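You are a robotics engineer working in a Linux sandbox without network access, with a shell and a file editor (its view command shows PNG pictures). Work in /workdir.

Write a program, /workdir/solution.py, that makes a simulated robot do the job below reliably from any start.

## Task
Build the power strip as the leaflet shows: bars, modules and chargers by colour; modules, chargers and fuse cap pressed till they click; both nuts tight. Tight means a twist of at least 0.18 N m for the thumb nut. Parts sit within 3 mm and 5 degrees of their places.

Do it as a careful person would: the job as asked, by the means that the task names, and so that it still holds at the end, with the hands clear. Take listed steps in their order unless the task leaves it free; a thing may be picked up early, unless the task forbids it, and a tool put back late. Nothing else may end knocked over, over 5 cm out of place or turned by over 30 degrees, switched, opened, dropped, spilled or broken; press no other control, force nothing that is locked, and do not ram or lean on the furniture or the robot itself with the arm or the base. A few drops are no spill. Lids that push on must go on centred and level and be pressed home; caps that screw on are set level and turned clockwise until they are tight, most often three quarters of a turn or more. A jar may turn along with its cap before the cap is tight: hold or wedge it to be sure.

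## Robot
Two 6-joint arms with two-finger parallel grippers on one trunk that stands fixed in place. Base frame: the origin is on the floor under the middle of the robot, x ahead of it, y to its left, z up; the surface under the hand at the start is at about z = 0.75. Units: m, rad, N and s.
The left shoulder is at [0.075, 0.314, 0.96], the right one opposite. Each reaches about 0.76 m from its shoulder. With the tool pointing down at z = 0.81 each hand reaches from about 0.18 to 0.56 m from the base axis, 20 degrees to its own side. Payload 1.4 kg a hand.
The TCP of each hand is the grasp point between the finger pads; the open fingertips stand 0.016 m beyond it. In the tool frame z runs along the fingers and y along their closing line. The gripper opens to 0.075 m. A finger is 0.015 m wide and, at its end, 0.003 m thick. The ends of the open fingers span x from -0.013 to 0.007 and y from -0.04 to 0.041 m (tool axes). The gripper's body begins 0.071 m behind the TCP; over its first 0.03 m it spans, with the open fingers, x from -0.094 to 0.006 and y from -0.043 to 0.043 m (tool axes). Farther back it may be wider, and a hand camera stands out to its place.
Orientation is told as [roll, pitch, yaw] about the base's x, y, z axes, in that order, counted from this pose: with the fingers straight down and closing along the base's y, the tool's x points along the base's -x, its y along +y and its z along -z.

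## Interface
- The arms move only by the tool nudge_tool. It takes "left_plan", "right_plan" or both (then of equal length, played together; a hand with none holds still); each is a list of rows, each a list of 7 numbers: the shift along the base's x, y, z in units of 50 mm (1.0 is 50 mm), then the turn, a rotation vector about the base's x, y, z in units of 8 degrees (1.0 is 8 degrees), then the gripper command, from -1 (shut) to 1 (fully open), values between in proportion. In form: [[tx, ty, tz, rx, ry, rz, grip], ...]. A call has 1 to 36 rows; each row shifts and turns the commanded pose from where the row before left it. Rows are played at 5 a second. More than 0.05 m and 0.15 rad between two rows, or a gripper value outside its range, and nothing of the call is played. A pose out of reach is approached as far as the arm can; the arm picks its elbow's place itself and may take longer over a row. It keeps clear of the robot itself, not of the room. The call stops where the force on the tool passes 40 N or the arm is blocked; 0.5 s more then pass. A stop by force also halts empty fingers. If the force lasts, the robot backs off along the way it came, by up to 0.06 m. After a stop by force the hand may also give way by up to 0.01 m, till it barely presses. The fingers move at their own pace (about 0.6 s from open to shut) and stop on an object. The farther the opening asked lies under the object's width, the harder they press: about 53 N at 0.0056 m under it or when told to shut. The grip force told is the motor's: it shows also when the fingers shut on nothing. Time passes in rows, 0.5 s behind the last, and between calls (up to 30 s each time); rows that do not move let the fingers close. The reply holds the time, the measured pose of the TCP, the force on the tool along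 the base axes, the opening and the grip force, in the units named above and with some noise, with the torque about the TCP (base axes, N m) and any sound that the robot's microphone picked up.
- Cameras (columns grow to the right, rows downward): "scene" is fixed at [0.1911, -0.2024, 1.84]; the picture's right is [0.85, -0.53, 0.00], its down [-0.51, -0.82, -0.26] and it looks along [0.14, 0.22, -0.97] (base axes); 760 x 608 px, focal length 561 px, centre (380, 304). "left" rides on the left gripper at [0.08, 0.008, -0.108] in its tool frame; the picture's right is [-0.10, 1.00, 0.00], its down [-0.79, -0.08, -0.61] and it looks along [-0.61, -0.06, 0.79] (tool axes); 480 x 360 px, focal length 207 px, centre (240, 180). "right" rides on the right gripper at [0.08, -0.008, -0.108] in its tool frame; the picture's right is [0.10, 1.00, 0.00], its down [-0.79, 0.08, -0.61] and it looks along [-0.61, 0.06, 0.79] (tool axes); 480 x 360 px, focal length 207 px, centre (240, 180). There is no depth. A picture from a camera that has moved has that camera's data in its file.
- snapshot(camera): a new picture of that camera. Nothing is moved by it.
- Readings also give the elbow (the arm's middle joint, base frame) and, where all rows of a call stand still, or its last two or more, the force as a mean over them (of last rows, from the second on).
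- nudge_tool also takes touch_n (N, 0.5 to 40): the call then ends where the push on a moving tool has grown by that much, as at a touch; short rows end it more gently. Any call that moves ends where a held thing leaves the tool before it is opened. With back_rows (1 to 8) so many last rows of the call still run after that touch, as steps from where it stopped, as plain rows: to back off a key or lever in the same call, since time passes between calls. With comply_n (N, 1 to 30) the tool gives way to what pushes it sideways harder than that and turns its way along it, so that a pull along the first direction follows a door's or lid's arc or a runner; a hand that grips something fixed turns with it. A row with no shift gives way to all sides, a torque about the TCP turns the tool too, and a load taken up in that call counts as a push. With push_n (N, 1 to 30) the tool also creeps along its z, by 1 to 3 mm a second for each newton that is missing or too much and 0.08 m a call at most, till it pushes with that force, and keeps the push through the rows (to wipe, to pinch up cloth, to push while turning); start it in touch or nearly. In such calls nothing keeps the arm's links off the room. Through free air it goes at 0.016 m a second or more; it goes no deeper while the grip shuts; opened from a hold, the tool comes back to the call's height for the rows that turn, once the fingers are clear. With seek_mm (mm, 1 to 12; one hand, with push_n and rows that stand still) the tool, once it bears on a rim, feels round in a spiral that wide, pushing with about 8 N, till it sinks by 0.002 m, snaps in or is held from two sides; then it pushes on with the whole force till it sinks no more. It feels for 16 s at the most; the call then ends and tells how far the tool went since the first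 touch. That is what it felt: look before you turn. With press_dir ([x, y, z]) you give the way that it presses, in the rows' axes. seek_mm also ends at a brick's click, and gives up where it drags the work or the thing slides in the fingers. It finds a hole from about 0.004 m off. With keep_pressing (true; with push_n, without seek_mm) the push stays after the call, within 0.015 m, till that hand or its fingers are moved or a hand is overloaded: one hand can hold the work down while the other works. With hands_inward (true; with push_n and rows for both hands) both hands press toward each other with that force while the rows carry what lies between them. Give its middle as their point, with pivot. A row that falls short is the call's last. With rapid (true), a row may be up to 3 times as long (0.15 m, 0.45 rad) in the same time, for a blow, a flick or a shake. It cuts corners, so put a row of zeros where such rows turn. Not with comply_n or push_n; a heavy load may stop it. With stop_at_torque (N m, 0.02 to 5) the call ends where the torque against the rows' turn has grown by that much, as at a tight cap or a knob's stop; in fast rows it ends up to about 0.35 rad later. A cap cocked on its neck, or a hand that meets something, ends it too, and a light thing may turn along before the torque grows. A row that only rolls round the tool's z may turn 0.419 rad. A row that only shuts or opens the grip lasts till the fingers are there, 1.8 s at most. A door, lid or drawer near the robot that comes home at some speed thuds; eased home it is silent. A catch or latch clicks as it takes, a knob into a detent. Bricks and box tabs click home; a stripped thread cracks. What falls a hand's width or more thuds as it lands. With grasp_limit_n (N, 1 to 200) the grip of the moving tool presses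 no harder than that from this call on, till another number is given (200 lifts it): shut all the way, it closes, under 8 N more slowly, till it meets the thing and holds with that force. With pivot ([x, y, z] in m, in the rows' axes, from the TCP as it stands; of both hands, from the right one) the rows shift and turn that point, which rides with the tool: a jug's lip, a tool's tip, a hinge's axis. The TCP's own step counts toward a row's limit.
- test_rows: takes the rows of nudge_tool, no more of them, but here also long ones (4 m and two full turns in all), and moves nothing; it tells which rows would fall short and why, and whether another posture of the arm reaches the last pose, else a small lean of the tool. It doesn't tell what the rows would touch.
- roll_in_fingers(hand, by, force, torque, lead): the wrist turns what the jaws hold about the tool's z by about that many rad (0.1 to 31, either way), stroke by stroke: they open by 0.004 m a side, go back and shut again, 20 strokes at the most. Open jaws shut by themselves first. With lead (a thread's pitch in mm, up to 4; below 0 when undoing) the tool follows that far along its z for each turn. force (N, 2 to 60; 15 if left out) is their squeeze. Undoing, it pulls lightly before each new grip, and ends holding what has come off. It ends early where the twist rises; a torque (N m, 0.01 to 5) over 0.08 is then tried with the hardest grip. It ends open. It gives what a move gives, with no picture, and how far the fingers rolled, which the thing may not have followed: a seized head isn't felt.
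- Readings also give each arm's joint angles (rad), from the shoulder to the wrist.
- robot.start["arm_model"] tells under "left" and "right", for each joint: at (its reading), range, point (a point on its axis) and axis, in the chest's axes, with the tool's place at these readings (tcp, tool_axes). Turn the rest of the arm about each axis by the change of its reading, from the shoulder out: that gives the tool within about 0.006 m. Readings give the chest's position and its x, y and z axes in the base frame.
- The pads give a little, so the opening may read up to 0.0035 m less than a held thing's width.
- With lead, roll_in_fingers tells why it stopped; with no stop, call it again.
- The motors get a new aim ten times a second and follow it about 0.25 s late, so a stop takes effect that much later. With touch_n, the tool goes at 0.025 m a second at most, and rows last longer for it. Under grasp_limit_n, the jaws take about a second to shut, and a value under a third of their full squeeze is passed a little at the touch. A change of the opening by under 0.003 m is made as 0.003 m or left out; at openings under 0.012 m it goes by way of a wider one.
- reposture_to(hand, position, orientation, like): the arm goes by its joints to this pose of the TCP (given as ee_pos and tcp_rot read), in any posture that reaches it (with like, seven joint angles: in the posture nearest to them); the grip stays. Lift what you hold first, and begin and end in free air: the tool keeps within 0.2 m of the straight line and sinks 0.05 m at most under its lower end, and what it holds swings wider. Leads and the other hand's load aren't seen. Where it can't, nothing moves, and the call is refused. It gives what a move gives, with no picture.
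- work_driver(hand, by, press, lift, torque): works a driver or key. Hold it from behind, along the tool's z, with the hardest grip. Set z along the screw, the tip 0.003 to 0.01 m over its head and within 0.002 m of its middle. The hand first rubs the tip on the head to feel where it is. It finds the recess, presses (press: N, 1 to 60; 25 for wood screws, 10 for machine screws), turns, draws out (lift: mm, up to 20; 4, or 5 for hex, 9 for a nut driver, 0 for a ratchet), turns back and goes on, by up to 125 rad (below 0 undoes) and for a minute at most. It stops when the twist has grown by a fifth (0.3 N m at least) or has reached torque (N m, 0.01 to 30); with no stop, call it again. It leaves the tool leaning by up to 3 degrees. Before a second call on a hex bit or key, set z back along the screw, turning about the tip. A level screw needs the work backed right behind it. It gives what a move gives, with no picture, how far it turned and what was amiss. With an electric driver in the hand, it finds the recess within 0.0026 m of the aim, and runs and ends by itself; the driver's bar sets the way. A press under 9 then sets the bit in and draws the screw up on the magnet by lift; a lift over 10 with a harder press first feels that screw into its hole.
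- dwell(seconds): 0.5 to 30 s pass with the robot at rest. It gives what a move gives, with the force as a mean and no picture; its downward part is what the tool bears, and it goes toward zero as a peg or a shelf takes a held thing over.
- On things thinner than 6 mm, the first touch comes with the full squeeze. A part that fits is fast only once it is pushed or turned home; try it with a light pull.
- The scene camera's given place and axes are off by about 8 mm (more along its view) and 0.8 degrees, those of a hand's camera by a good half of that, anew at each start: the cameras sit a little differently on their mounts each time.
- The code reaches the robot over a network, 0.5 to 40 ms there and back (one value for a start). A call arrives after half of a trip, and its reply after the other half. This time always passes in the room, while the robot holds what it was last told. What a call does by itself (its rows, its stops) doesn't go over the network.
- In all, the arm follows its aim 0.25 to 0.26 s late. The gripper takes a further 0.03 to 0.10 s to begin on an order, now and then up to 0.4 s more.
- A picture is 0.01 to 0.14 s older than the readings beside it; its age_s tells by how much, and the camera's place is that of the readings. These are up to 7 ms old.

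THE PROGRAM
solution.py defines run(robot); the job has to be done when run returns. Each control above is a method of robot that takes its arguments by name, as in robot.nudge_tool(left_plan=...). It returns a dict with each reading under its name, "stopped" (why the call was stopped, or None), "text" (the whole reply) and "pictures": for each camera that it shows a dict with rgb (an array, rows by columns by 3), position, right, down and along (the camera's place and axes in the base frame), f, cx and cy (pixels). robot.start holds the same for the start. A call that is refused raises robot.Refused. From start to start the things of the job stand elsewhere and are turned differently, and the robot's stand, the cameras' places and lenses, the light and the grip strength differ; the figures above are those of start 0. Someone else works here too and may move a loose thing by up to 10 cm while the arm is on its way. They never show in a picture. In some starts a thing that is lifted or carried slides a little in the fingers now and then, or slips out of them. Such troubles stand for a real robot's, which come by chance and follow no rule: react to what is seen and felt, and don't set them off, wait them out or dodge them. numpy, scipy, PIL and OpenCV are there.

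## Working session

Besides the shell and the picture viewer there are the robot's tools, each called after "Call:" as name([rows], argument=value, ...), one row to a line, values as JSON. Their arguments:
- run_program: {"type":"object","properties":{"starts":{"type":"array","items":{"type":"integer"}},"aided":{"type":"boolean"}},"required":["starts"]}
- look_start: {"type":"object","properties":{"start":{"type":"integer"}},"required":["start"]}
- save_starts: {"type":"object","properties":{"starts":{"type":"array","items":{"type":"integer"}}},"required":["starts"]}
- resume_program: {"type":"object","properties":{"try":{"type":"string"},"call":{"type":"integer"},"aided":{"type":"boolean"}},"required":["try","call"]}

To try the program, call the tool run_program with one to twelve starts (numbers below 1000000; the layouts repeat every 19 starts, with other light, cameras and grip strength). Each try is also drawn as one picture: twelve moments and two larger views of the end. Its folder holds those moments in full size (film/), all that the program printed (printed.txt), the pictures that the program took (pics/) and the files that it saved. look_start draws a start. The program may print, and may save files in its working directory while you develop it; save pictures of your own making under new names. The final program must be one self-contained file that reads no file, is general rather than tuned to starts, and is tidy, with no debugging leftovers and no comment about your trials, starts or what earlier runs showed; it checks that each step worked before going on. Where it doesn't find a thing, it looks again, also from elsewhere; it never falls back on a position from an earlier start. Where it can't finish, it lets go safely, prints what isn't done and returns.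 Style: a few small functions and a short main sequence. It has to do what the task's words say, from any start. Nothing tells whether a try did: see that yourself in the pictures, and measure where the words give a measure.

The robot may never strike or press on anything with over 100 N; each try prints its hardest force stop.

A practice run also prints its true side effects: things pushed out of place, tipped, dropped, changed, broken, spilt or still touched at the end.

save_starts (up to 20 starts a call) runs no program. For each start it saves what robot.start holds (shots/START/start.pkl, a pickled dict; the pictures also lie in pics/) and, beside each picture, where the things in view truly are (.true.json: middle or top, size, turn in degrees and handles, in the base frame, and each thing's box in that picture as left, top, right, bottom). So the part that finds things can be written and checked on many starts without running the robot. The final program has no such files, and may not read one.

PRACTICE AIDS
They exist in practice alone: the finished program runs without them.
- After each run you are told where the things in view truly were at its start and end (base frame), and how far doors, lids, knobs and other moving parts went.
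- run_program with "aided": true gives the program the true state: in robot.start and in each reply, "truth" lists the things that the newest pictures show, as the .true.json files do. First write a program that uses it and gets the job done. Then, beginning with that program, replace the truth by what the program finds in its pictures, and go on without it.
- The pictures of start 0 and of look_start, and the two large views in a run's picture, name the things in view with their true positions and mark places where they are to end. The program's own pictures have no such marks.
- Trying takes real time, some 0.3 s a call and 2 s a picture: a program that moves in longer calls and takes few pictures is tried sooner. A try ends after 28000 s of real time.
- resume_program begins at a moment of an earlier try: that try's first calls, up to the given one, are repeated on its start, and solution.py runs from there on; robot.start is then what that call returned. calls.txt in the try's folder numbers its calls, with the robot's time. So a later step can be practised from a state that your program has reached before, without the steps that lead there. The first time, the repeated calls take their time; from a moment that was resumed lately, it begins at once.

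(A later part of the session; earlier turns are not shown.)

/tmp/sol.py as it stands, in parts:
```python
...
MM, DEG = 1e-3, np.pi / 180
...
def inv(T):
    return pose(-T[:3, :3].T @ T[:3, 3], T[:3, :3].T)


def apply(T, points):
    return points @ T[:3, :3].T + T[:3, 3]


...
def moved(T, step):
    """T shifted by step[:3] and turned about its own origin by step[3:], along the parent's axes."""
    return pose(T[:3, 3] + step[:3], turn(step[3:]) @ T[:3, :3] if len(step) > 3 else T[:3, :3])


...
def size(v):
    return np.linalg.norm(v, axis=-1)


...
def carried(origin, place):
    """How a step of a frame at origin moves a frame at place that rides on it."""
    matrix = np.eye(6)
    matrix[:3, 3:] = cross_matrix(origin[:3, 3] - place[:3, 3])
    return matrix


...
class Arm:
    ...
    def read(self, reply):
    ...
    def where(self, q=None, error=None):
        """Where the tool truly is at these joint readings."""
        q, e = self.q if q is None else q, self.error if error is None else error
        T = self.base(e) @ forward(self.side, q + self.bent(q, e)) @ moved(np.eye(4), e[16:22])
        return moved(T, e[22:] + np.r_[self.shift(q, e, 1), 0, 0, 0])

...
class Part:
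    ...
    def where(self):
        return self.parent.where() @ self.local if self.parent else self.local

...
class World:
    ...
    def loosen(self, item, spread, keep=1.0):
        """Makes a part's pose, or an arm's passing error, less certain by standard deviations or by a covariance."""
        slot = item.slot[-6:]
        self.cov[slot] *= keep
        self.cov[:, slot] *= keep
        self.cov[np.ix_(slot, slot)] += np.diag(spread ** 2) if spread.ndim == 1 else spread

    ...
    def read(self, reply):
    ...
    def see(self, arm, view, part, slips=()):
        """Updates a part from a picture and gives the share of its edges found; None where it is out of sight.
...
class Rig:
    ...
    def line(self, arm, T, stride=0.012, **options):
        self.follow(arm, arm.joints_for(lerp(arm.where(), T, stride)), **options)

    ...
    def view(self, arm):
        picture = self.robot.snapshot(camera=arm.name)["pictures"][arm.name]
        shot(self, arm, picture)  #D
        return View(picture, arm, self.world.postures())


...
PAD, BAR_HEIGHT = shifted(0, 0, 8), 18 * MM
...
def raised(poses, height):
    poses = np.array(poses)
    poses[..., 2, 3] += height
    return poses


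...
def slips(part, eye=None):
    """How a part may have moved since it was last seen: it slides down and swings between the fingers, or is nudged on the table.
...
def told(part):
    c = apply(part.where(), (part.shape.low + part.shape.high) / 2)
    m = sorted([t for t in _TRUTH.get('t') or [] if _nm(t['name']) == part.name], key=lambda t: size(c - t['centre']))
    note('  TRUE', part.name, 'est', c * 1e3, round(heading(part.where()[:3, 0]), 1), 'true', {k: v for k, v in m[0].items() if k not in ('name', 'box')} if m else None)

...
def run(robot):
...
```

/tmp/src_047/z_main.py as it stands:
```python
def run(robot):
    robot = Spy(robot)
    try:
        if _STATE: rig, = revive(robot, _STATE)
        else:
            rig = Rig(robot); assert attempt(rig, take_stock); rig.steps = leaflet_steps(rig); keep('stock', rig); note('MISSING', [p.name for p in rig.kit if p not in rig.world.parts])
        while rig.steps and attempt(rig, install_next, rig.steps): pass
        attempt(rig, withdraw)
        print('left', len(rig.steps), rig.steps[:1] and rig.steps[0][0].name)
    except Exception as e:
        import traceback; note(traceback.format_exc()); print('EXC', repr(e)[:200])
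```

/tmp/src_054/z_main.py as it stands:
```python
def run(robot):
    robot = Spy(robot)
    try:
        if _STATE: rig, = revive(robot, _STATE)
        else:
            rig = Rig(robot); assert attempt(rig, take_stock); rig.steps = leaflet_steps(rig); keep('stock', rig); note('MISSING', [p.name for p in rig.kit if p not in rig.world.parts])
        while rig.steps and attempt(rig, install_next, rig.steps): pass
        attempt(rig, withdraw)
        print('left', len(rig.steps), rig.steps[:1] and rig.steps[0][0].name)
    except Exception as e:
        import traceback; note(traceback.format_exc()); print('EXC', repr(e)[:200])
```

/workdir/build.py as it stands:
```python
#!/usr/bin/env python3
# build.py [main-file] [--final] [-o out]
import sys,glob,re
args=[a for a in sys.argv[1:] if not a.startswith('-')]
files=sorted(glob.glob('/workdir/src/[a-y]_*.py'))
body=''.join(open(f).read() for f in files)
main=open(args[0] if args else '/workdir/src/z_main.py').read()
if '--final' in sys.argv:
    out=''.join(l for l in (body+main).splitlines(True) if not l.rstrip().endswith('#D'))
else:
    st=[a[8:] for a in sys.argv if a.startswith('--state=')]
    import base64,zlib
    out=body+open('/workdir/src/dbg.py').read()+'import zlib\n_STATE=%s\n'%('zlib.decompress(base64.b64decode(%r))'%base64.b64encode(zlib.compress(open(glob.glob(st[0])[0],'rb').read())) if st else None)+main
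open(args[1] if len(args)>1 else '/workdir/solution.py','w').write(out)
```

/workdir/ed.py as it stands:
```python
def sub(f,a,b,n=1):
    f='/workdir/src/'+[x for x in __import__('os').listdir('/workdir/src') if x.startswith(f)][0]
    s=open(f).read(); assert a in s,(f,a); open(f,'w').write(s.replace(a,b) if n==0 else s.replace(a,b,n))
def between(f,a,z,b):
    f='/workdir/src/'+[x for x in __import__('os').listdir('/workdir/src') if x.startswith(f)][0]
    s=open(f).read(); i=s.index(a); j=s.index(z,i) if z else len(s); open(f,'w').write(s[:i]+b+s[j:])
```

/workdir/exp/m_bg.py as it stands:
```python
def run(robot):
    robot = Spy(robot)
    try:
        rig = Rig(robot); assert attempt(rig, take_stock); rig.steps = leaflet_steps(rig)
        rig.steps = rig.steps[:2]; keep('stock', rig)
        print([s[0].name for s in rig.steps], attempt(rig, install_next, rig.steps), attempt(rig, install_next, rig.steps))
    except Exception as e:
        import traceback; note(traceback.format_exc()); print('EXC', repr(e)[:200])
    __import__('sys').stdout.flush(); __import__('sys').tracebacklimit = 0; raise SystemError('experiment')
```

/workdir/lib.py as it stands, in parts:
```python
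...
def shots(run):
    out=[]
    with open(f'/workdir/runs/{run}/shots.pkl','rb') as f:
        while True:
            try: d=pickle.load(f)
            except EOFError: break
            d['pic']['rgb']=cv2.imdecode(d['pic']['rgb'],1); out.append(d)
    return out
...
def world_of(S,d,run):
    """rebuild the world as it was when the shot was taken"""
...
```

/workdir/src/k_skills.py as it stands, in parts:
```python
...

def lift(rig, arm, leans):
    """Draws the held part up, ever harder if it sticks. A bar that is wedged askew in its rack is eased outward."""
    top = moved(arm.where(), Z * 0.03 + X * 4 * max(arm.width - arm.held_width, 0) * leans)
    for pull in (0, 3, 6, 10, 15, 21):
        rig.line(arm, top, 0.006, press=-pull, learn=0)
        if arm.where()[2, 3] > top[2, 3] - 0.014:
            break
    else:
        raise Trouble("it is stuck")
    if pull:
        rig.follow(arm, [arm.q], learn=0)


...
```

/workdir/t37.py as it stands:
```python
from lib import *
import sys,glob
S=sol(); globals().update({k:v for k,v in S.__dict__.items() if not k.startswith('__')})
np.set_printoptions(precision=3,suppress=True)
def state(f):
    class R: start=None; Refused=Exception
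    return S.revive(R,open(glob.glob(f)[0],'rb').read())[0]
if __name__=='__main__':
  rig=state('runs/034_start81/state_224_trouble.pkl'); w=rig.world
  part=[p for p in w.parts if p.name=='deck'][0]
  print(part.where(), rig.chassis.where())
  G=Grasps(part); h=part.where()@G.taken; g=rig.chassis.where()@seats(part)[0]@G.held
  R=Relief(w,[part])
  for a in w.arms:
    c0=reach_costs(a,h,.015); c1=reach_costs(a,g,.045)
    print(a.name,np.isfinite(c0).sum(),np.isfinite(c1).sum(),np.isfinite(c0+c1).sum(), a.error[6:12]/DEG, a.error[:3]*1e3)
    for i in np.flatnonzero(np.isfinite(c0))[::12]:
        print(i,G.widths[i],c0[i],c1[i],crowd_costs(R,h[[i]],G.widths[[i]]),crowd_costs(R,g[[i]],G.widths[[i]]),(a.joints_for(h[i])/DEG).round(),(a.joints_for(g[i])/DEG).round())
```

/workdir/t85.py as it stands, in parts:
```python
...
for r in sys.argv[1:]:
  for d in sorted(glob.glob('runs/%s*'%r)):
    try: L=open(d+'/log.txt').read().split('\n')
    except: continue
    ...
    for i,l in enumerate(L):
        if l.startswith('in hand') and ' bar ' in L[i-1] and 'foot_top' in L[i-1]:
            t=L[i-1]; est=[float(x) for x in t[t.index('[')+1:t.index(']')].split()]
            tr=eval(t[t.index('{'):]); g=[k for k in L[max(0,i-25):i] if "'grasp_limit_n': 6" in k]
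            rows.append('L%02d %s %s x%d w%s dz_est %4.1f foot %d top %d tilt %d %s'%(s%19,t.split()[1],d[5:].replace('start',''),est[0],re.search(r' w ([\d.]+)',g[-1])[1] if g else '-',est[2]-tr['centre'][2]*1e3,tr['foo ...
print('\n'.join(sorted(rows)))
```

View /workdir/v/a.png

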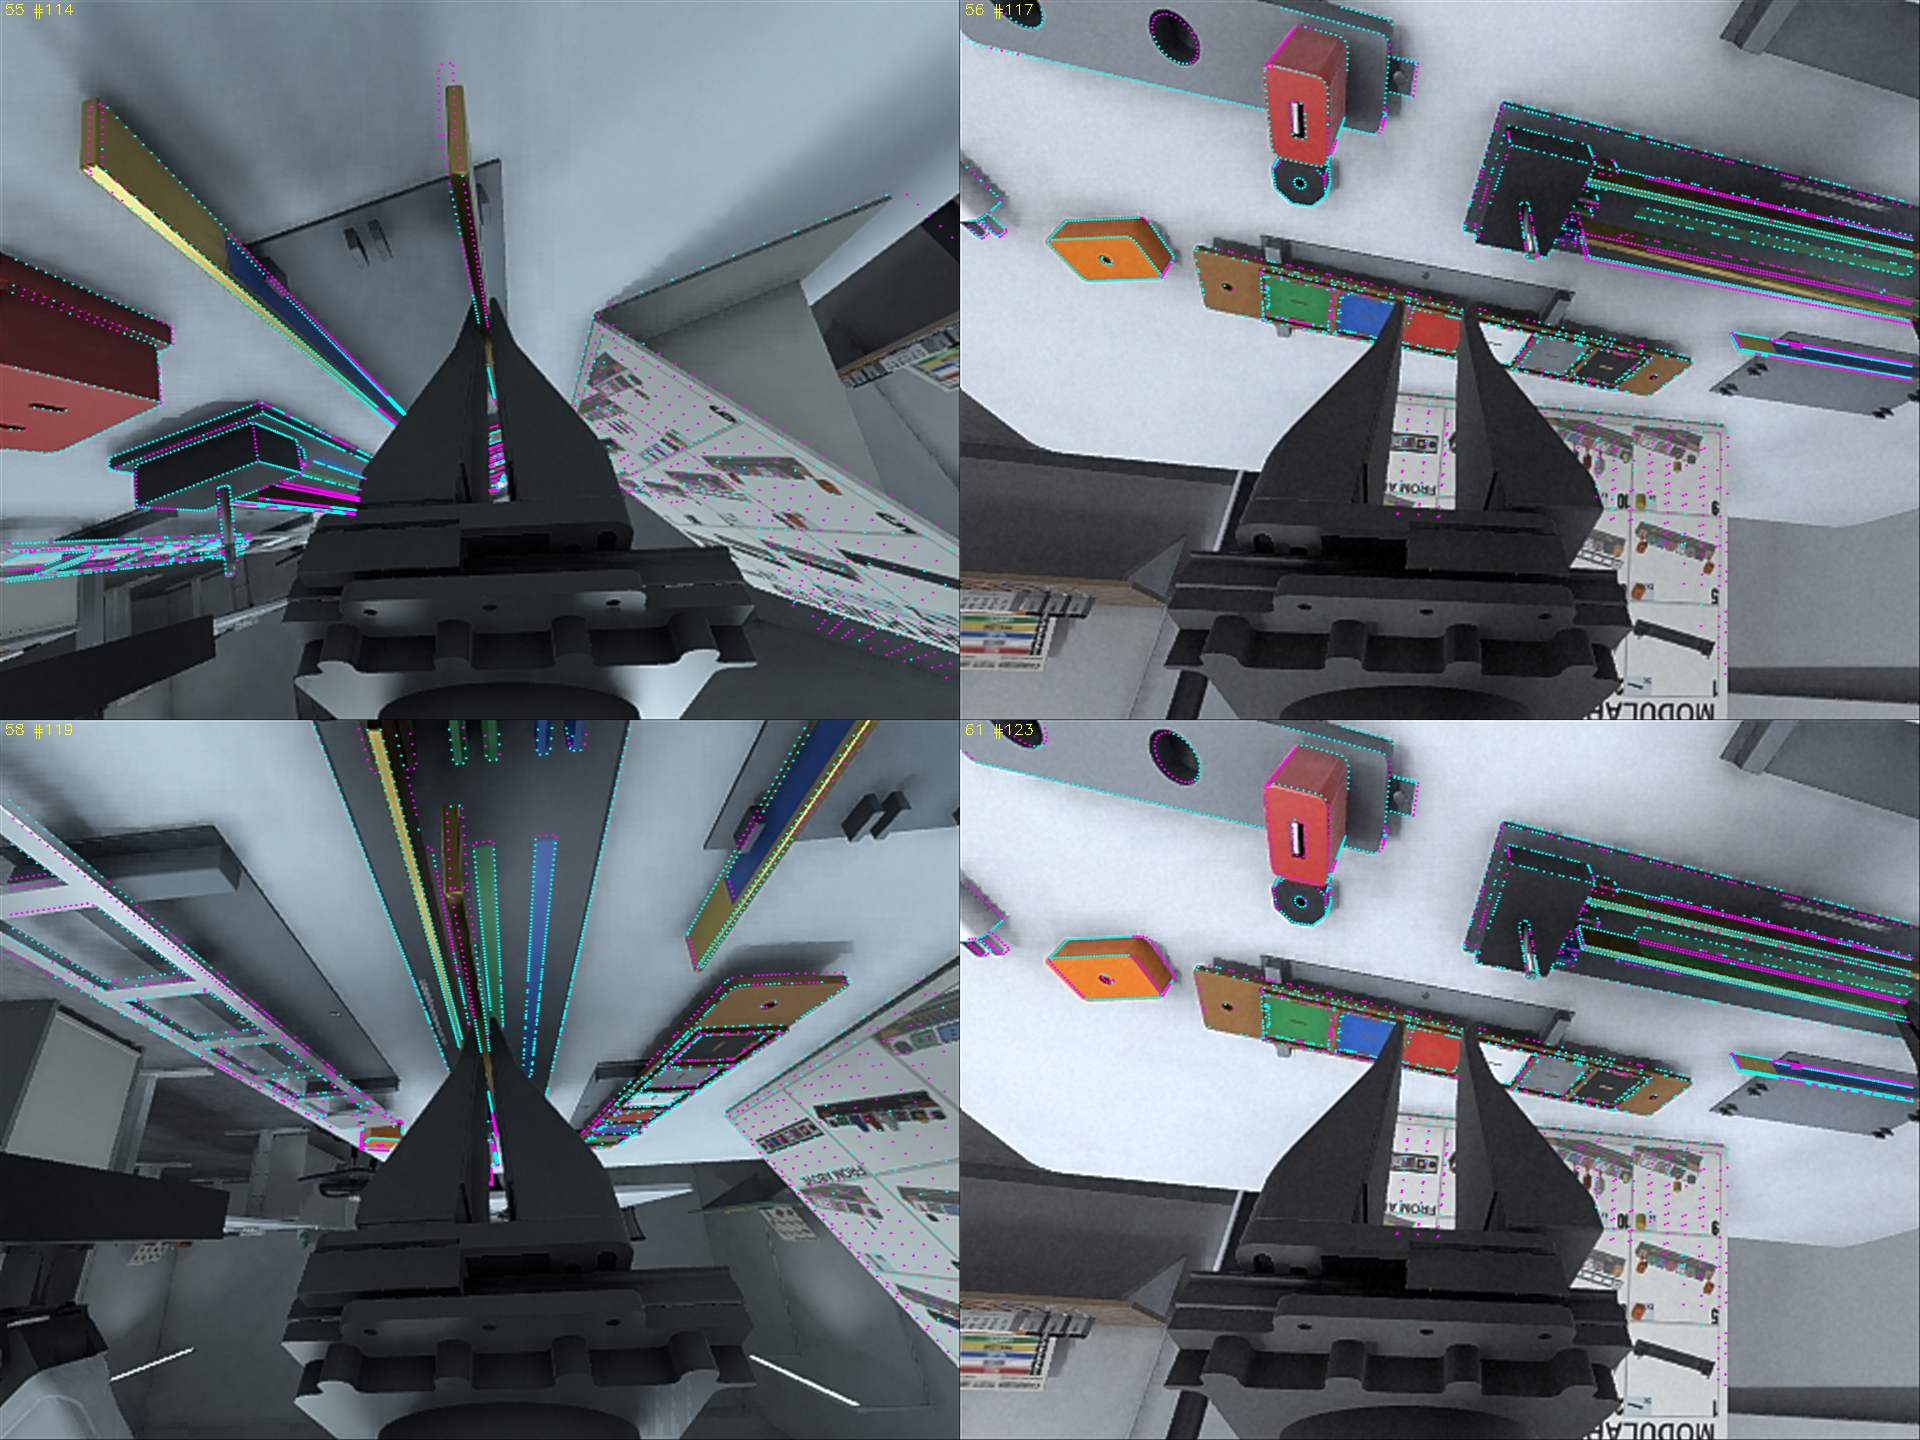

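```bash
cd /workdir && export OMP_NUM_THREADS=1; cat > t86.py <<'E'
from t37 import *
import re
S.note=lambda *a:None
for r in sys.argv[1:]:
  for dd in sorted(glob.glob('runs/%s*'%r)):
    L=open(dd+'/log.txt').read().split('\n'); run=dd[5:]; sh=None
    for i,l in enumerate(L):
        if l.startswith('in hand') and ' bar ' in L[i-1] and 'foot_top' in L[i-1] and any("'grasp_limit_n': 6" in k for k in L[i-25:i]):
            t=L[i-1]; tr=eval(t[t.index('{'):]); name=t.split()[1]+' bar'
            if tr['tilt']<13: continue
            k=int([x for x in L[:i] if ' shot ' in x][-1].split()[2]); sh=sh or shots(run); out=''
            for mean,sd,sl in ((0,0,0),(0,3,0),(0,3,2),(2.5,2.5,1.5),(4.5,2,1.5)):
                w,arm,v=world_of(S,sh[k],run); p=arm.held
                sw=carried(PAD,p.local)[:,4]*DEG; 
                sg=-np.sign((arm.where()[:3,:3]@sw[:3])[2])*(size(sw[:3])>0.4*MM)
                p.local=moved(p.local,sw*mean*sg); slide=np.r_[p.local[:3,2]*sl*MM,0,0,0]
                w.loosen(p,np.outer(sw,sw)*sd**2+np.outer(slide,slide))
                s=w.see(arm,v,p); zs=apply(p.where(),p.shape.corners)[:,2]
                out+=' | %.2f %5.1f %5.1f y%5.1f'%(s or 0,(zs.min()-tr['foot_top_z'][0])*1e3,(zs.max()-tr['foot_top_z'][1])*1e3,(p.where()[1,3]-tr['centre'][1])*1e3)
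            print(run.replace('start',''),name[:3],out,flush=True)
E
python3 t86.py 057 055_start208 055_start220 055_start218
```

```text
057_153 bro  | 0.87  12.6  -1.5 y  3.8 | 0.86   3.0   0.5 y  4.4 | 0.89   2.0   1.6 y  4.6 | 0.90  -6.0   1.7 y  4.8 | 0.84   2.7   1.4 y  4.6
057_153 gre  | 0.80  15.3  -1.6 y  3.8 | 0.83   6.1   0.6 y  4.6 | 0.86   8.0   1.3 y  4.8 | 0.87   7.0   1.5 y  4.9 | 0.91   6.1   1.8 y  4.9
057_191 bro  | 0.91   9.8  -1.1 y  4.1 | 0.93   0.7  -0.5 y  4.4 | 0.93  -0.1  -0.5 y  4.4 | 0.93  -0.8  -0.5 y  4.4 | 0.91  -1.1  -0.5 y  4.4
057_191 gre  | 0.84  14.6   1.8 y  3.5 | 0.83   4.9   2.5 y  4.0 | 0.83   4.9   2.7 y  4.0 | 0.84   4.4   2.7 y  4.0 | 0.84   4.2   2.7 y  4.0
057_195 bro  | 0.98   9.6   3.0 y -1.2 | 0.98   4.7   2.8 y -1.0 | 0.98   5.0   2.9 y -1.0 | 0.98   4.9   2.9 y -1.0 | 0.98   4.9   2.9 y -1.0
057_195 gre  | 0.88  13.7   2.5 y -2.4 | 0.85  14.4   5.7 y -2.7 | 0.86  14.5   7.6 y -2.7 | 0.83  14.5   7.5 y -2.7 | 0.84  13.9   8.3 y -2.7
057_20 bro  | 0.87  18.6  -1.4 y  3.7 | 0.86   8.1   0.2 y  4.3 | 0.86   9.1   1.2 y  4.6 | 0.86   9.5   1.1 y  4.5 | 0.88   7.8   1.7 y  4.7
057_20 gre  | 0.92  16.7   0.3 y  4.1 | 0.92  10.9   1.6 y  4.6 | 0.91  14.2   2.1 y  4.8 | 0.90  15.4   1.9 y  4.7 | 0.91  14.5   2.3 y  4.8
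057_210 bro  | 0.96  11.8  -1.5 y  3.8 | 0.96   1.2   0.6 y  4.6 | 0.96   1.4   0.7 y  4.6 | 0.96   0.5   0.7 y  4.6 | 0.96  -1.1   0.8 y  4.7
057_210 gre  | 0.92  12.4   0.5 y  5.1 | 0.99   7.4   0.5 y  5.2 | 0.99   8.5   0.8 y  5.3 | 0.98   8.8   0.8 y  5.3 | 0.98   8.1   0.9 y  5.3
057_214 bro  | 0.97  10.4   2.9 y  1.4 | 0.98   3.9   2.4 y  1.6 | 0.98   3.8   2.5 y  1.6 | 0.98   3.8   2.5 y  1.6 | 0.98   3.7   2.5 y  1.6
057_214 gre  | 0.95  13.4   3.8 y -1.2 | 0.97   8.9   4.5 y -0.7 | 0.98   8.1   4.4 y -0.7 | 0.97   7.6   4.4 y -0.7 | 0.97   7.4   4.4 y -0.7
057_229 bro  | 0.91  13.7  -2.0 y  3.4 | 0.94   2.5   0.4 y  4.1 | 0.95   1.3   0.8 y  4.3 | 0.94   0.0   0.9 y  4.3 | 0.95  -0.5   0.9 y  4.3
057_229 gre  | 0.89  12.4  -2.4 y  3.8 | 0.92   3.4  -0.9 y  4.4 | 0.92   2.1  -0.3 y  4.6 | 0.91   1.3  -0.3 y  4.6 | 0.89  -0.0  -0.2 y  4.7
057_24 bro  | 0.89  12.6   2.3 y -1.5 | 0.86   1.4   2.4 y -0.8 | 0.89   4.5   2.2 y -1.0 | 0.90   4.7   2.3 y -1.0 | 0.83  -0.7   2.4 y -0.7
057_24 gre  | 0.76  11.3   1.6 y -2.7 | 0.79  15.8   1.3 y -3.0 | 0.76  18.1   2.0 y -2.7 | 0.62   7.7  19.3 y -3.2 | 0.53   6.9  20.5 y -3.2
057_39 bro  | 0.95  13.9  -1.4 y  4.3 | 0.99   3.7   0.9 y  4.9 | 0.99   4.6   1.2 y  4.9 | 0.99   4.3   1.3 y  4.9 | 0.99   4.2   1.3 y  4.9
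057_39 gre  | 0.99  12.8  -1.0 y  4.1 | 1.00   5.2   0.6 y  4.6 | 1.00   7.6   1.1 y  4.7 | 1.00   7.7   1.2 y  4.7 | 1.00   7.3   1.3 y  4.8
057_43 bro  | 0.93  11.7   3.0 y -1.7 | 0.96   5.6   2.7 y -1.4 | 0.94   5.4   2.9 y -1.3 | 0.94   5.3   2.9 y -1.3 | 0.97   5.3   2.8 y -1.3
057_43 gre  | 0.97   4.3   5.0 y -3.1 | 0.97   4.3   4.5 y -3.1 | 0.95   4.2   3.7 y -3.1 | 0.95   4.2   3.3 y -3.1 | 0.95   4.0   3.3 y -3.1
055_208 bro  | 0.83  15.9  -1.6 y  0.8 | 0.82   4.8   0.7 y  1.6 | 0.84   6.6   1.2 y  1.7 | 0.85   0.3   1.9 y  2.0 | 0.85   0.2   1.9 y  2.0
055_208 gre  | 0.52   2.6   3.5 y  0.6 | 0.50   1.3  10.7 y  0.1 | 0.50   1.7  14.0 y  0.1 | 0.61   3.4   8.5 y  0.6 | 0.58  -1.2  19.3 y -0.0
055_220 bro  | 0.96   1.8   2.3 y  2.1 | 0.93  -2.3   6.5 y  2.2 | 0.93  -4.0  10.1 y  2.0 | 0.95   0.9   1.7 y  2.3 | 0.87   2.0   4.0 y  2.1
055_218 gre  | 0.72   2.0   1.3 y -3.4 | 0.93 -10.0  13.6 y -3.1 | 0.92 -11.2  15.6 y -3.0 | 0.91 -12.1  16.6 y -3.0 | 0.91 -12.3  16.8 y -3.0
```

```bash
cd /workdir && export OMP_NUM_THREADS=1; python3 - <<'E'
from ed import *
sub('k','''    """Draws the held part up, ever harder if it sticks. A bar that is wedged askew in its rack is eased outward."""
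    top = moved(arm.where(), Z * 0.03 + X * 4 * max(arm.width - arm.held_width, 0) * leans)
''','''    """Draws the held part up, ever harder if it sticks."""
    top = raised(arm.where(), 0.03)
''')
sub('k','def lift(rig, arm, leans):','''def unwedge(rig, arm, part):
    """Frees a bar that leaning fingers have wedged in its rack: the held end swings up, and the other is drawn out lengthwise."""
    above, along = raised(arm.where(), 0.024), part.where()[:3, 0] * np.sign(inv(part.local)[0, 3])
    for T in (above, moved(above, along * 0.065)):
        rig.line(arm, T, 0.006, learn=0)
        rig.view(arm); told(part)  #D
    rig.world.loosen(part, slips(part)[0] / 4)


def lift(rig, arm):''')
sub('k','''    else:
        lift(rig, arm, leans)
''','''    else:
        if leans and arm.width > width and abs(held[0, 3]) > 0.02:
            unwedge(rig, arm, part)
        lift(rig, arm)
''')
E
python3 build.py exp/m_bg.py
```

```text
(no output)
```

Call:
run_program(starts=[153,191,195,214,24,43,208], aided=true)

```text
start 153: the program crashed; ended at 420 s after 216 calls; force stops 0; side effects: none; picture: runs/058_start153/film.png
truly, at the start (base frame, m): strip chassis middle [0.538, -0.029, 0.784], turned -87.0 degrees; brown bus bar middle [0.646, 0.162, 0.761], turned -87.0 degrees; green bus bar middle [0.679, 0.164, 0.761], turned -87.0 degrees; blue bus bar middle [0.613, 0.16, 0.761], turned -87.0 degrees; module deck middle [0.669, -0.192, 0.766], turned -91.0 degrees; face plate middle [0.398, -0.034, 0.764], turned -84.0 degrees; end block middle [0.415, -0.278, 0.76], turned 153.0 degrees; end block middle [0.659, -0.435, 0.76], turned -161.0 degrees; cartridge fuse middle [0.548, 0.307, 0.769], turned -87.0 degrees; fuse module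 middle [0.436, 0.306, 0.766], turned -79.0 degrees; lamp module middle [0.477, 0.236, 0.765], turned -167.0 degrees; white socket module middle [0.453, 0.374, 0.764], turned -83.0 degrees; red socket module middle [0.546, 0.254, 0.764], turned -78.0 degrees; blue socket module middle [0.385, 0.213, 0.764], turned -64.0 degrees; usb module middle [0.531, 0.388, 0.764], turned -131.0 degrees; thumb nut middle [0.573, -0.317, 0.758], turned -107.0 degrees
truly, at the end (base frame, m): strip chassis middle [0.538, -0.029, 0.784], turned -87.0 degrees; brown bus bar middle [0.519, -0.031, 0.767], turned -87.0 degrees; green bus bar middle [0.663, 0.158, 0.753], turned -87.0 degrees; blue bus bar middle [0.613, 0.16, 0.761], turned -87.0 degrees; module deck middle [0.669, -0.198, 0.766], turned -91.0 degrees; face plate middle [0.398, -0.034, 0.764], turned -84.0 degrees; end block middle [0.415, -0.278, 0.76], turned 153.0 degrees; end block middle [0.659, -0.435, 0.76], turned -161.0 degrees; cartridge fuse middle [0.548, 0.307, 0.769], turned -87.0 degrees; fuse module middle [0.436, 0.306, 0.766], turned -79.0 degrees; lamp module middle [0.477, 0.236, 0.765], turned -167.0 degrees; white socket module middle [0.453, 0.374, 0.764], turned -83.0 degrees; red socket module middle [0.546, 0.254, 0.764], turned -78.0 degrees; blue socket module middle [0.385, 0.213, 0.764], turned -64.0 degrees; usb module middle [0.531, 0.388, 0.764], turned -131.0 degrees; thumb nut middle [0.573, -0.317, 0.758], turned -107.0 degrees
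green bar: the arm was stopped
green bar: no hand can bring it to its place
green bar: no hand can bring it to its place
green bar: no hand can bring it to its place
green bar: no hand can bring it to its place
green bar: no hand can bring it to its place
green bar: no hand can bring it to its place
green bar: no hand can bring it to its place
['brown bar', 'green bar'] True False
SystemError: experiment

start 191: the program crashed; ended at 217 s after 158 calls; force stops 0; side effects: none; picture: runs/058_start191/film.png
truly, at the start (base frame, m): strip chassis middle [0.538, -0.029, 0.784], turned -87.0 degrees; brown bus bar middle [0.646, 0.162, 0.761], turned -87.0 degrees; green bus bar middle [0.679, 0.164, 0.761], turned -87.0 degrees; blue bus bar middle [0.613, 0.16, 0.761], turned -87.0 degrees; module deck middle [0.669, -0.192, 0.766], turned -91.0 degrees; face plate middle [0.398, -0.034, 0.764], turned -84.0 degrees; end block middle [0.415, -0.278, 0.76], turned 153.0 degrees; end block middle [0.659, -0.435, 0.76], turned -161.0 degrees; fuse module middle [0.436, 0.306, 0.766], turned -79.0 degrees; lamp module middle [0.477, 0.236, 0.765], turned -167.0 degrees; white socket module middle [0.453, 0.374, 0.764], turned -83.0 degrees; red socket module middle [0.546, 0.254, 0.764], turned -78.0 degrees; blue socket module middle [0.385, 0.213, 0.764], turned -64.0 degrees; usb module middle [0.531, 0.388, 0.764], turned -131.0 degrees; thumb nut middle [0.573, -0.317, 0.758], turned -107.0 degrees; thumb nut middle [0.462, -0.516, 0.758], turned -116.0 degrees
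truly, at the end (base frame, m): strip chassis middle [0.538, -0.029, 0.784], turned -87.0 degrees; brown bus bar middle [0.518, -0.029, 0.767], turned -87.0 degrees; green bus bar middle [0.538, -0.03, 0.767], turned -87.0 degrees; blue bus bar middle [0.613, 0.16, 0.761], turned -87.0 degrees; module deck middle [0.669, -0.192, 0.766], turned -91.0 degrees; face plate middle [0.398, -0.034, 0.764], turned -84.0 degrees; end block middle [0.415, -0.278, 0.76], turned 153.0 degrees; end block middle [0.659, -0.435, 0.76], turned -161.0 degrees; lamp module middle [0.477, 0.236, 0.765], turned -167.0 degrees; white socket module middle [0.453, 0.374, 0.764], turned -83.0 degrees; blue socket module middle [0.385, 0.213, 0.764], turned -64.0 degrees; usb module middle [0.531, 0.388, 0.764], turned -131.0 degrees; thumb nut middle [0.573, -0.317, 0.758], turned -107.0 degrees; thumb nut middle [0.462, -0.516, 0.758], turned -116.0 degrees; fuse cap middle [0.713, 0.409, 0.762], turned -153.0 degrees; white test charger middle [0.638, -0.515, 0.761], turned 21.0 degrees
['brown bar', 'green bar'] True True
SystemError: experiment

start 195: the program crashed; ended at 599 s after 498 calls; force stops 0; side effects: rail bar green is still touched; picture: runs/058_start195/film.png
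truly, at the start (base frame, m): strip chassis middle [0.538, -0.079, 0.784], turned -87.0 degrees; brown bus bar middle [0.646, 0.112, 0.761], turned -87.0 degrees; green bus bar middle [0.679, 0.114, 0.761], turned -87.0 degrees; blue bus bar middle [0.613, 0.11, 0.761], turned -87.0 degrees; module deck middle [0.673, -0.248, 0.766], turned -88.0 degrees; face plate middle [0.423, -0.085, 0.764], turned -87.0 degrees; end block middle [0.402, -0.357, 0.76], turned -92.0 degrees; end block middle [0.398, -0.433, 0.76], turned 42.0 degrees; cartridge fuse middle [0.548, 0.257, 0.769], turned -87.0 degrees; fuse module middle [0.496, 0.29, 0.766], turned -111.0 degrees; lamp module middle [0.473, 0.183, 0.765], turned -71.0 degrees; white socket module middle [0.397, 0.284, 0.764], turned 43.0 degrees; red socket module middle [0.547, 0.161, 0.764], turned 5.0 degrees; blue socket module middle [0.397, 0.194, 0.764], turned -111.0 degrees; usb module middle [0.4, 0.362, 0.764], turned -99.0 degrees; thumb nut middle [0.663, -0.521, 0.758], turned 106.0 degrees
truly, at the end (base frame, m): strip chassis middle [0.538, -0.079, 0.784], turned -87.0 degrees; brown bus bar middle [0.518, -0.08, 0.767], turned -87.0 degrees; green bus bar middle [0.673, 0.135, 0.761], turned -85.0 degrees; blue bus bar middle [0.614, 0.11, 0.761], turned -87.0 degrees; module deck middle [0.673, -0.248, 0.766], turned -88.0 degrees; face plate middle [0.423, -0.085, 0.764], turned -87.0 degrees; end block middle [0.402, -0.357, 0.76], turned -92.0 degrees; end block middle [0.398, -0.433, 0.76], turned 42.0 degrees; fuse module middle [0.496, 0.29, 0.766], turned -111.0 degrees; lamp module middle [0.473, 0.183, 0.765], turned -71.0 degrees; white socket module middle [0.397, 0.284,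 0.764], turned 43.0 degrees; red socket module middle [0.547, 0.161, 0.764], turned 5.0 degrees; blue socket module middle [0.397, 0.194, 0.764], turned -111.0 degrees; usb module middle [0.4, 0.362, 0.764], turned -99.0 degrees; thumb nut middle [0.663, -0.521, 0.758], turned 106.0 degrees; thumb nut middle [0.438, -0.555, 0.758], turned 76.0 degrees
brown bar: it does not go in
green bar: the arm was stopped
green bar: the arm was stopped
green bar: the arm was stopped
green bar: the arm was stopped
green bar: the arm was stopped
green bar: the fingers did not close on it
green bar: the arm was stopped
green bar: the fingers did not close on it
['brown bar', 'green bar'] True False
SystemError: experiment

start 214: the program crashed; ended at 709 s after 613 calls; force stops 0; side effects: rail bar green is still touched; picture: runs/058_start214/film.png
truly, at the start (base frame, m): strip chassis middle [0.538, -0.079, 0.784], turned -87.0 degrees; brown bus bar middle [0.646, 0.112, 0.761], turned -87.0 degrees; green bus bar middle [0.679, 0.114, 0.761], turned -87.0 degrees; blue bus bar middle [0.613, 0.11, 0.761], turned -87.0 degrees; module deck middle [0.673, -0.248, 0.766], turned -88.0 degrees; face plate middle [0.423, -0.085, 0.764], turned -87.0 degrees; end block middle [0.402, -0.357, 0.76], turned -92.0 degrees; end block middle [0.398, -0.433, 0.76], turned 42.0 degrees; fuse module middle [0.496, 0.29, 0.766], turned -111.0 degrees; lamp module middle [0.473, 0.183, 0.765], turned -71.0 degrees; white socket module middle [0.397, 0.284, 0.764], turned 43.0 degrees; red socket module middle [0.547, 0.161, 0.764], turned 5.0 degrees; blue socket module middle [0.397, 0.194, 0.764], turned -111.0 degrees; usb module middle [0.4, 0.362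, 0.764], turned -99.0 degrees; thumb nut middle [0.663, -0.521, 0.758], turned 106.0 degrees; thumb nut middle [0.438, -0.555, 0.758], turned 76.0 degrees
truly, at the end (base frame, m): strip chassis middle [0.538, -0.079, 0.784], turned -87.0 degrees; brown bus bar middle [0.518, -0.079, 0.767], turned -87.0 degrees; green bus bar middle [0.666, 0.154, 0.761], turned -82.0 degrees; blue bus bar middle [0.613, 0.11, 0.761], turned -87.0 degrees; module deck middle [0.673, -0.248, 0.766], turned -88.0 degrees; face plate middle [0.423, -0.085, 0.764], turned -87.0 degrees; end block middle [0.402, -0.357, 0.76], turned -92.0 degrees; end block middle [0.398, -0.433, 0.76], turned 42.0 degrees; cartridge fuse middle [0.548, 0.257, 0.769], turned -87.0 degrees; fuse module middle [0.496, 0.29, 0.766], turned -111.0 degrees; lamp module middle [0.473, 0.183, 0.765], turned -71.0 degrees; white socket module middle [0.397, 0.284, 0.764], turned 43.0 degrees; red socket module middle [0.547, 0.161, 0.764], turned 5.0 degrees; blue socket module middle [0.397, 0.194, 0.764], turned -111.0 degrees; usb module middle [0.4, 0.362, 0.764], turned -99.0 degrees; thumb nut middle [0.663, -0.521, 0.758], turned 106.0 degrees
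brown bar: the arm was stopped
brown bar: it has missed its clips
brown bar: it has missed its clips
green bar: the arm was stopped
green bar: the arm was stopped
green bar: the arm was stopped
green bar: the fingers did not close on it
green bar: the arm was stopped
green bar: the fingers did not close on it
green bar: the arm was stopped
green bar: the fingers did not close on it
['brown bar', 'green bar'] True False
SystemError: experiment

start 24: the program crashed; ended at 635 s after 381 calls; force stops 0; side effects: none; picture: runs/058_start24/film.png
truly, at the start (base frame, m): strip chassis middle [0.538, -0.079, 0.784], turned -87.0 degrees; brown bus bar middle [0.646, 0.112, 0.761], turned -87.0 degrees; green bus bar middle [0.679, 0.114, 0.761], turned -87.0 degrees; blue bus bar middle [0.613, 0.11, 0.761], turned -87.0 degrees; module deck middle [0.673, -0.248, 0.766], turned -88.0 degrees; face plate middle [0.423, -0.085, 0.764], turned -87.0 degrees; end block middle [0.402, -0.357, 0.76], turned -92.0 degrees; end block middle [0.398, -0.433, 0.76], turned 42.0 degrees; fuse module middle [0.496, 0.29, 0.766], turned -111.0 degrees; lamp module middle [0.473, 0.183, 0.765], turned -71.0 degrees; white socket module middle [0.397, 0.284, 0.764], turned 43.0 degrees; red socket module middle [0.547, 0.161, 0.764], turned 5.0 degrees; blue socket module middle [0.397, 0.194, 0.764], turned -111.0 degrees; usb module middle [0.4, 0.362, 0.764], turned -99.0 degrees; thumb nut middle [0.663, -0.521, 0.758], turned 106.0 degrees; thumb nut middle [0.438, -0.555, 0.758], turned 76.0 degrees
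truly, at the end (base frame, m): strip chassis middle [0.538, -0.079, 0.784], turned -87.0 degrees; brown bus bar middle [0.519, -0.08, 0.767], turned -87.0 degrees; green bus bar middle [0.661, 0.151, 0.761], turned -80.0 degrees; blue bus bar middle [0.613, 0.11, 0.761], turned -87.0 degrees; module deck middle [0.673, -0.248, 0.766], turned -88.0 degrees; face plate middle [0.423, -0.085, 0.764], turned -87.0 degrees; end block middle [0.402, -0.357, 0.76], turned -92.0 degrees; end block middle [0.398, -0.433, 0.76], turned 42.0 degrees; cartridge fuse middle [0.548, 0.257, 0.769], turned -87.0 degrees; fuse module middle [0.496, 0.29, 0.766], turned -111.0 degrees; lamp module middle [0.473, 0.183, 0.765], turned -71.0 degrees; white socket module middle [0.397, 0.284, 0.764], turned 43.0 degrees; red socket module middle [0.547, 0.161, 0.764], turned 5.0 degrees; blue socket module middle [0.397, 0.194, 0.764], turned -111.0 degrees; usb module middle [0.4, 0.362, 0.764], turned -99.0 degrees; thumb nut middle [0.663, -0.521, 0.758], turned 106.0 degrees
brown bar: the arm was stopped
brown bar: the fingers did not close on it
brown bar: the fingers did not close on it
brown bar: the fingers did not close on it
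brown bar: the fingers did not close on it
brown bar: the arm was stopped
brown bar: it is not where it was
green bar: the arm was stopped
green bar: the arm was stopped
green bar: the arm was stopped
green bar: it is not held as it should be
green bar: the fingers did not close on it
green bar: it does not sit in its place
green bar: it is not where it was
green bar: no hand can bring it to its place
['brown bar', 'green bar'] True False
SystemError: experiment

start 43: the program crashed; ended at 575 s after 331 calls; force stops 0; side effects: none; picture: runs/058_start43/film.png
truly, at the start (base frame, m): strip chassis middle [0.538, -0.079, 0.784], turned -87.0 degrees; brown bus bar middle [0.646, 0.112, 0.761], turned -87.0 degrees; green bus bar middle [0.679, 0.114, 0.761], turned -87.0 degrees; blue bus bar middle [0.613, 0.11, 0.761], turned -87.0 degrees; module deck middle [0.673, -0.248, 0.766], turned -88.0 degrees; face plate middle [0.423, -0.085, 0.764], turned -87.0 degrees; end block middle [0.402, -0.357, 0.76], turned -92.0 degrees; end block middle [0.398, -0.433, 0.76], turned 42.0 degrees; cartridge fuse middle [0.548, 0.257, 0.769], turned -87.0 degrees; fuse module middle [0.496, 0.29, 0.766], turned -111.0 degrees; lamp module middle [0.473, 0.183, 0.765], turned -71.0 degrees; white socket module middle [0.397, 0.284, 0.764], turned 43.0 degrees; red socket module middle [0.547, 0.161, 0.764], turned 5.0 degrees; blue socket module middle [0.397, 0.194, 0.764], turned -111.0 degrees; usb module middle [0.4, 0.362, 0.764], turned -99.0 degrees; thumb nut middle [0.663, -0.521, 0.758], turned 106.0 degrees
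truly, at the end (base frame, m): strip chassis middle [0.538, -0.079, 0.784], turned -87.0 degrees; brown bus bar middle [0.519, -0.081, 0.767], turned -87.0 degrees; green bus bar middle [0.658, 0.175, 0.753], turned -85.0 degrees; blue bus bar middle [0.613, 0.11, 0.761], turned -87.0 degrees; module deck middle [0.673, -0.248, 0.766], turned -88.0 degrees; face plate middle [0.423, -0.085, 0.764], turned -87.0 degrees; end block middle [0.402, -0.357, 0.76], turned -92.0 degrees; end block middle [0.398, -0.433, 0.76], turned 42.0 degrees; cartridge fuse middle [0.548, 0.257, 0.769], turned -87.0 degrees; fuse module middle [0.496, 0.29, 0.766], turned -111.0 degrees; lamp module middle [0.473, 0.183, 0.765], turned -71.0 degrees; white socket module middle [0.397, 0.284, 0.764], turned 43.0 degrees; red socket module middle [0.547, 0.161, 0.764], turned 5.0 degrees; blue socket module middle [0.397, 0.194, 0.764], turned -111.0 degrees; usb module middle [0.4, 0.362, 0.764], turned -99.0 degrees; thumb nut middle [0.663, -0.521, 0.758], turned 106.0 degrees
brown bar: the arm was stopped
brown bar: the fingers did not close on it
brown bar: the fingers did not close on it
brown bar: the fingers did not close on it
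brown bar: it is not where it was
brown bar: the fingers did not close on it
green bar: the arm was stopped
green bar: the arm was stopped
green bar: the arm was stopped
green bar: the arm was stopped
green bar: no hand can bring it to its place
green bar: no hand can bring it to its place
green bar: no hand can bring it to its place
green bar: no hand can bring it to its place
['brown bar', 'green bar'] True False
SystemError: experiment

start 208: the program crashed; ended at 207 s after 159 calls; force stops 0; side effects: none; picture: runs/058_start208/film.png
truly, at the start (base frame, m): strip chassis middle [0.538, -0.029, 0.784], turned -87.0 degrees; brown bus bar middle [0.646, 0.162, 0.761], turned -87.0 degrees; green bus bar middle [0.711, 0.187, 0.759], turned -82.0 degrees; blue bus bar middle [0.613, 0.16, 0.761], turned -87.0 degrees; module deck middle [0.665, -0.227, 0.766], turned -93.0 degrees; face plate middle [0.414, -0.07, 0.764], turned -86.0 degrees; end block middle [0.399, -0.334, 0.76], turned -16.0 degrees; end block middle [0.407, -0.458, 0.76], turned 21.0 degrees; fuse module middle [0.51, 0.358, 0.766], turned -109.0 degrees; lamp module middle [0.401, 0.243, 0.765], turned -86.0 degrees; white socket module middle [0.372, 0.32, 0.764], turned 121.0 degrees; red socket module middle [0.537, 0.217, 0.764], turned -2.0 degrees; blue socket module middle [0.377, 0.168, 0.764], turned -150.0 degrees; usb module middle [0.518, 0.463, 0.764], turned -156.0 degrees; thumb nut middle [0.574, -0.327, 0.758], turned -77.0 degrees; thumb nut middle [0.49, -0.253, 0.758], turned -94.0 degrees
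truly, at the end (base frame, m): strip chassis middle [0.538, -0.029, 0.784], turned -87.0 degrees; brown bus bar middle [0.519, -0.03, 0.767], turned -87.0 degrees; green bus bar middle [0.538, -0.029, 0.767], turned -87.0 degrees; blue bus bar middle [0.613, 0.16, 0.761], turned -87.0 degrees; module deck middle [0.665, -0.227, 0.766], turned -93.0 degrees; face plate middle [0.414, -0.07, 0.764], turned -86.0 degrees; end block middle [0.399, -0.334, 0.76], turned -16.0 degrees; end block middle [0.407, -0.458, 0.76], turned 21.0 degrees; fuse module middle [0.51, 0.358, 0.766], turned -109.0 degrees; lamp module middle [0.401, 0.243, 0.765], turned -86.0 degrees; red socket module middle [0.537, 0.217, 0.764], turned -2.0 degrees; blue socket module middle [0.377, 0.168, 0.764], turned -150.0 degrees; usb module middle [0.518, 0.463, 0.764], turned -156.0 degrees; thumb nut middle [0.574, -0.327, 0.758], turned -77.0 degrees; thumb nut middle [0.49, -0.253, 0.758], turned -94.0 degrees; white test charger middle [0.537, -0.512, 0.761], turned 92.0 degrees
['brown bar', 'green bar'] True True
SystemError: experiment
```

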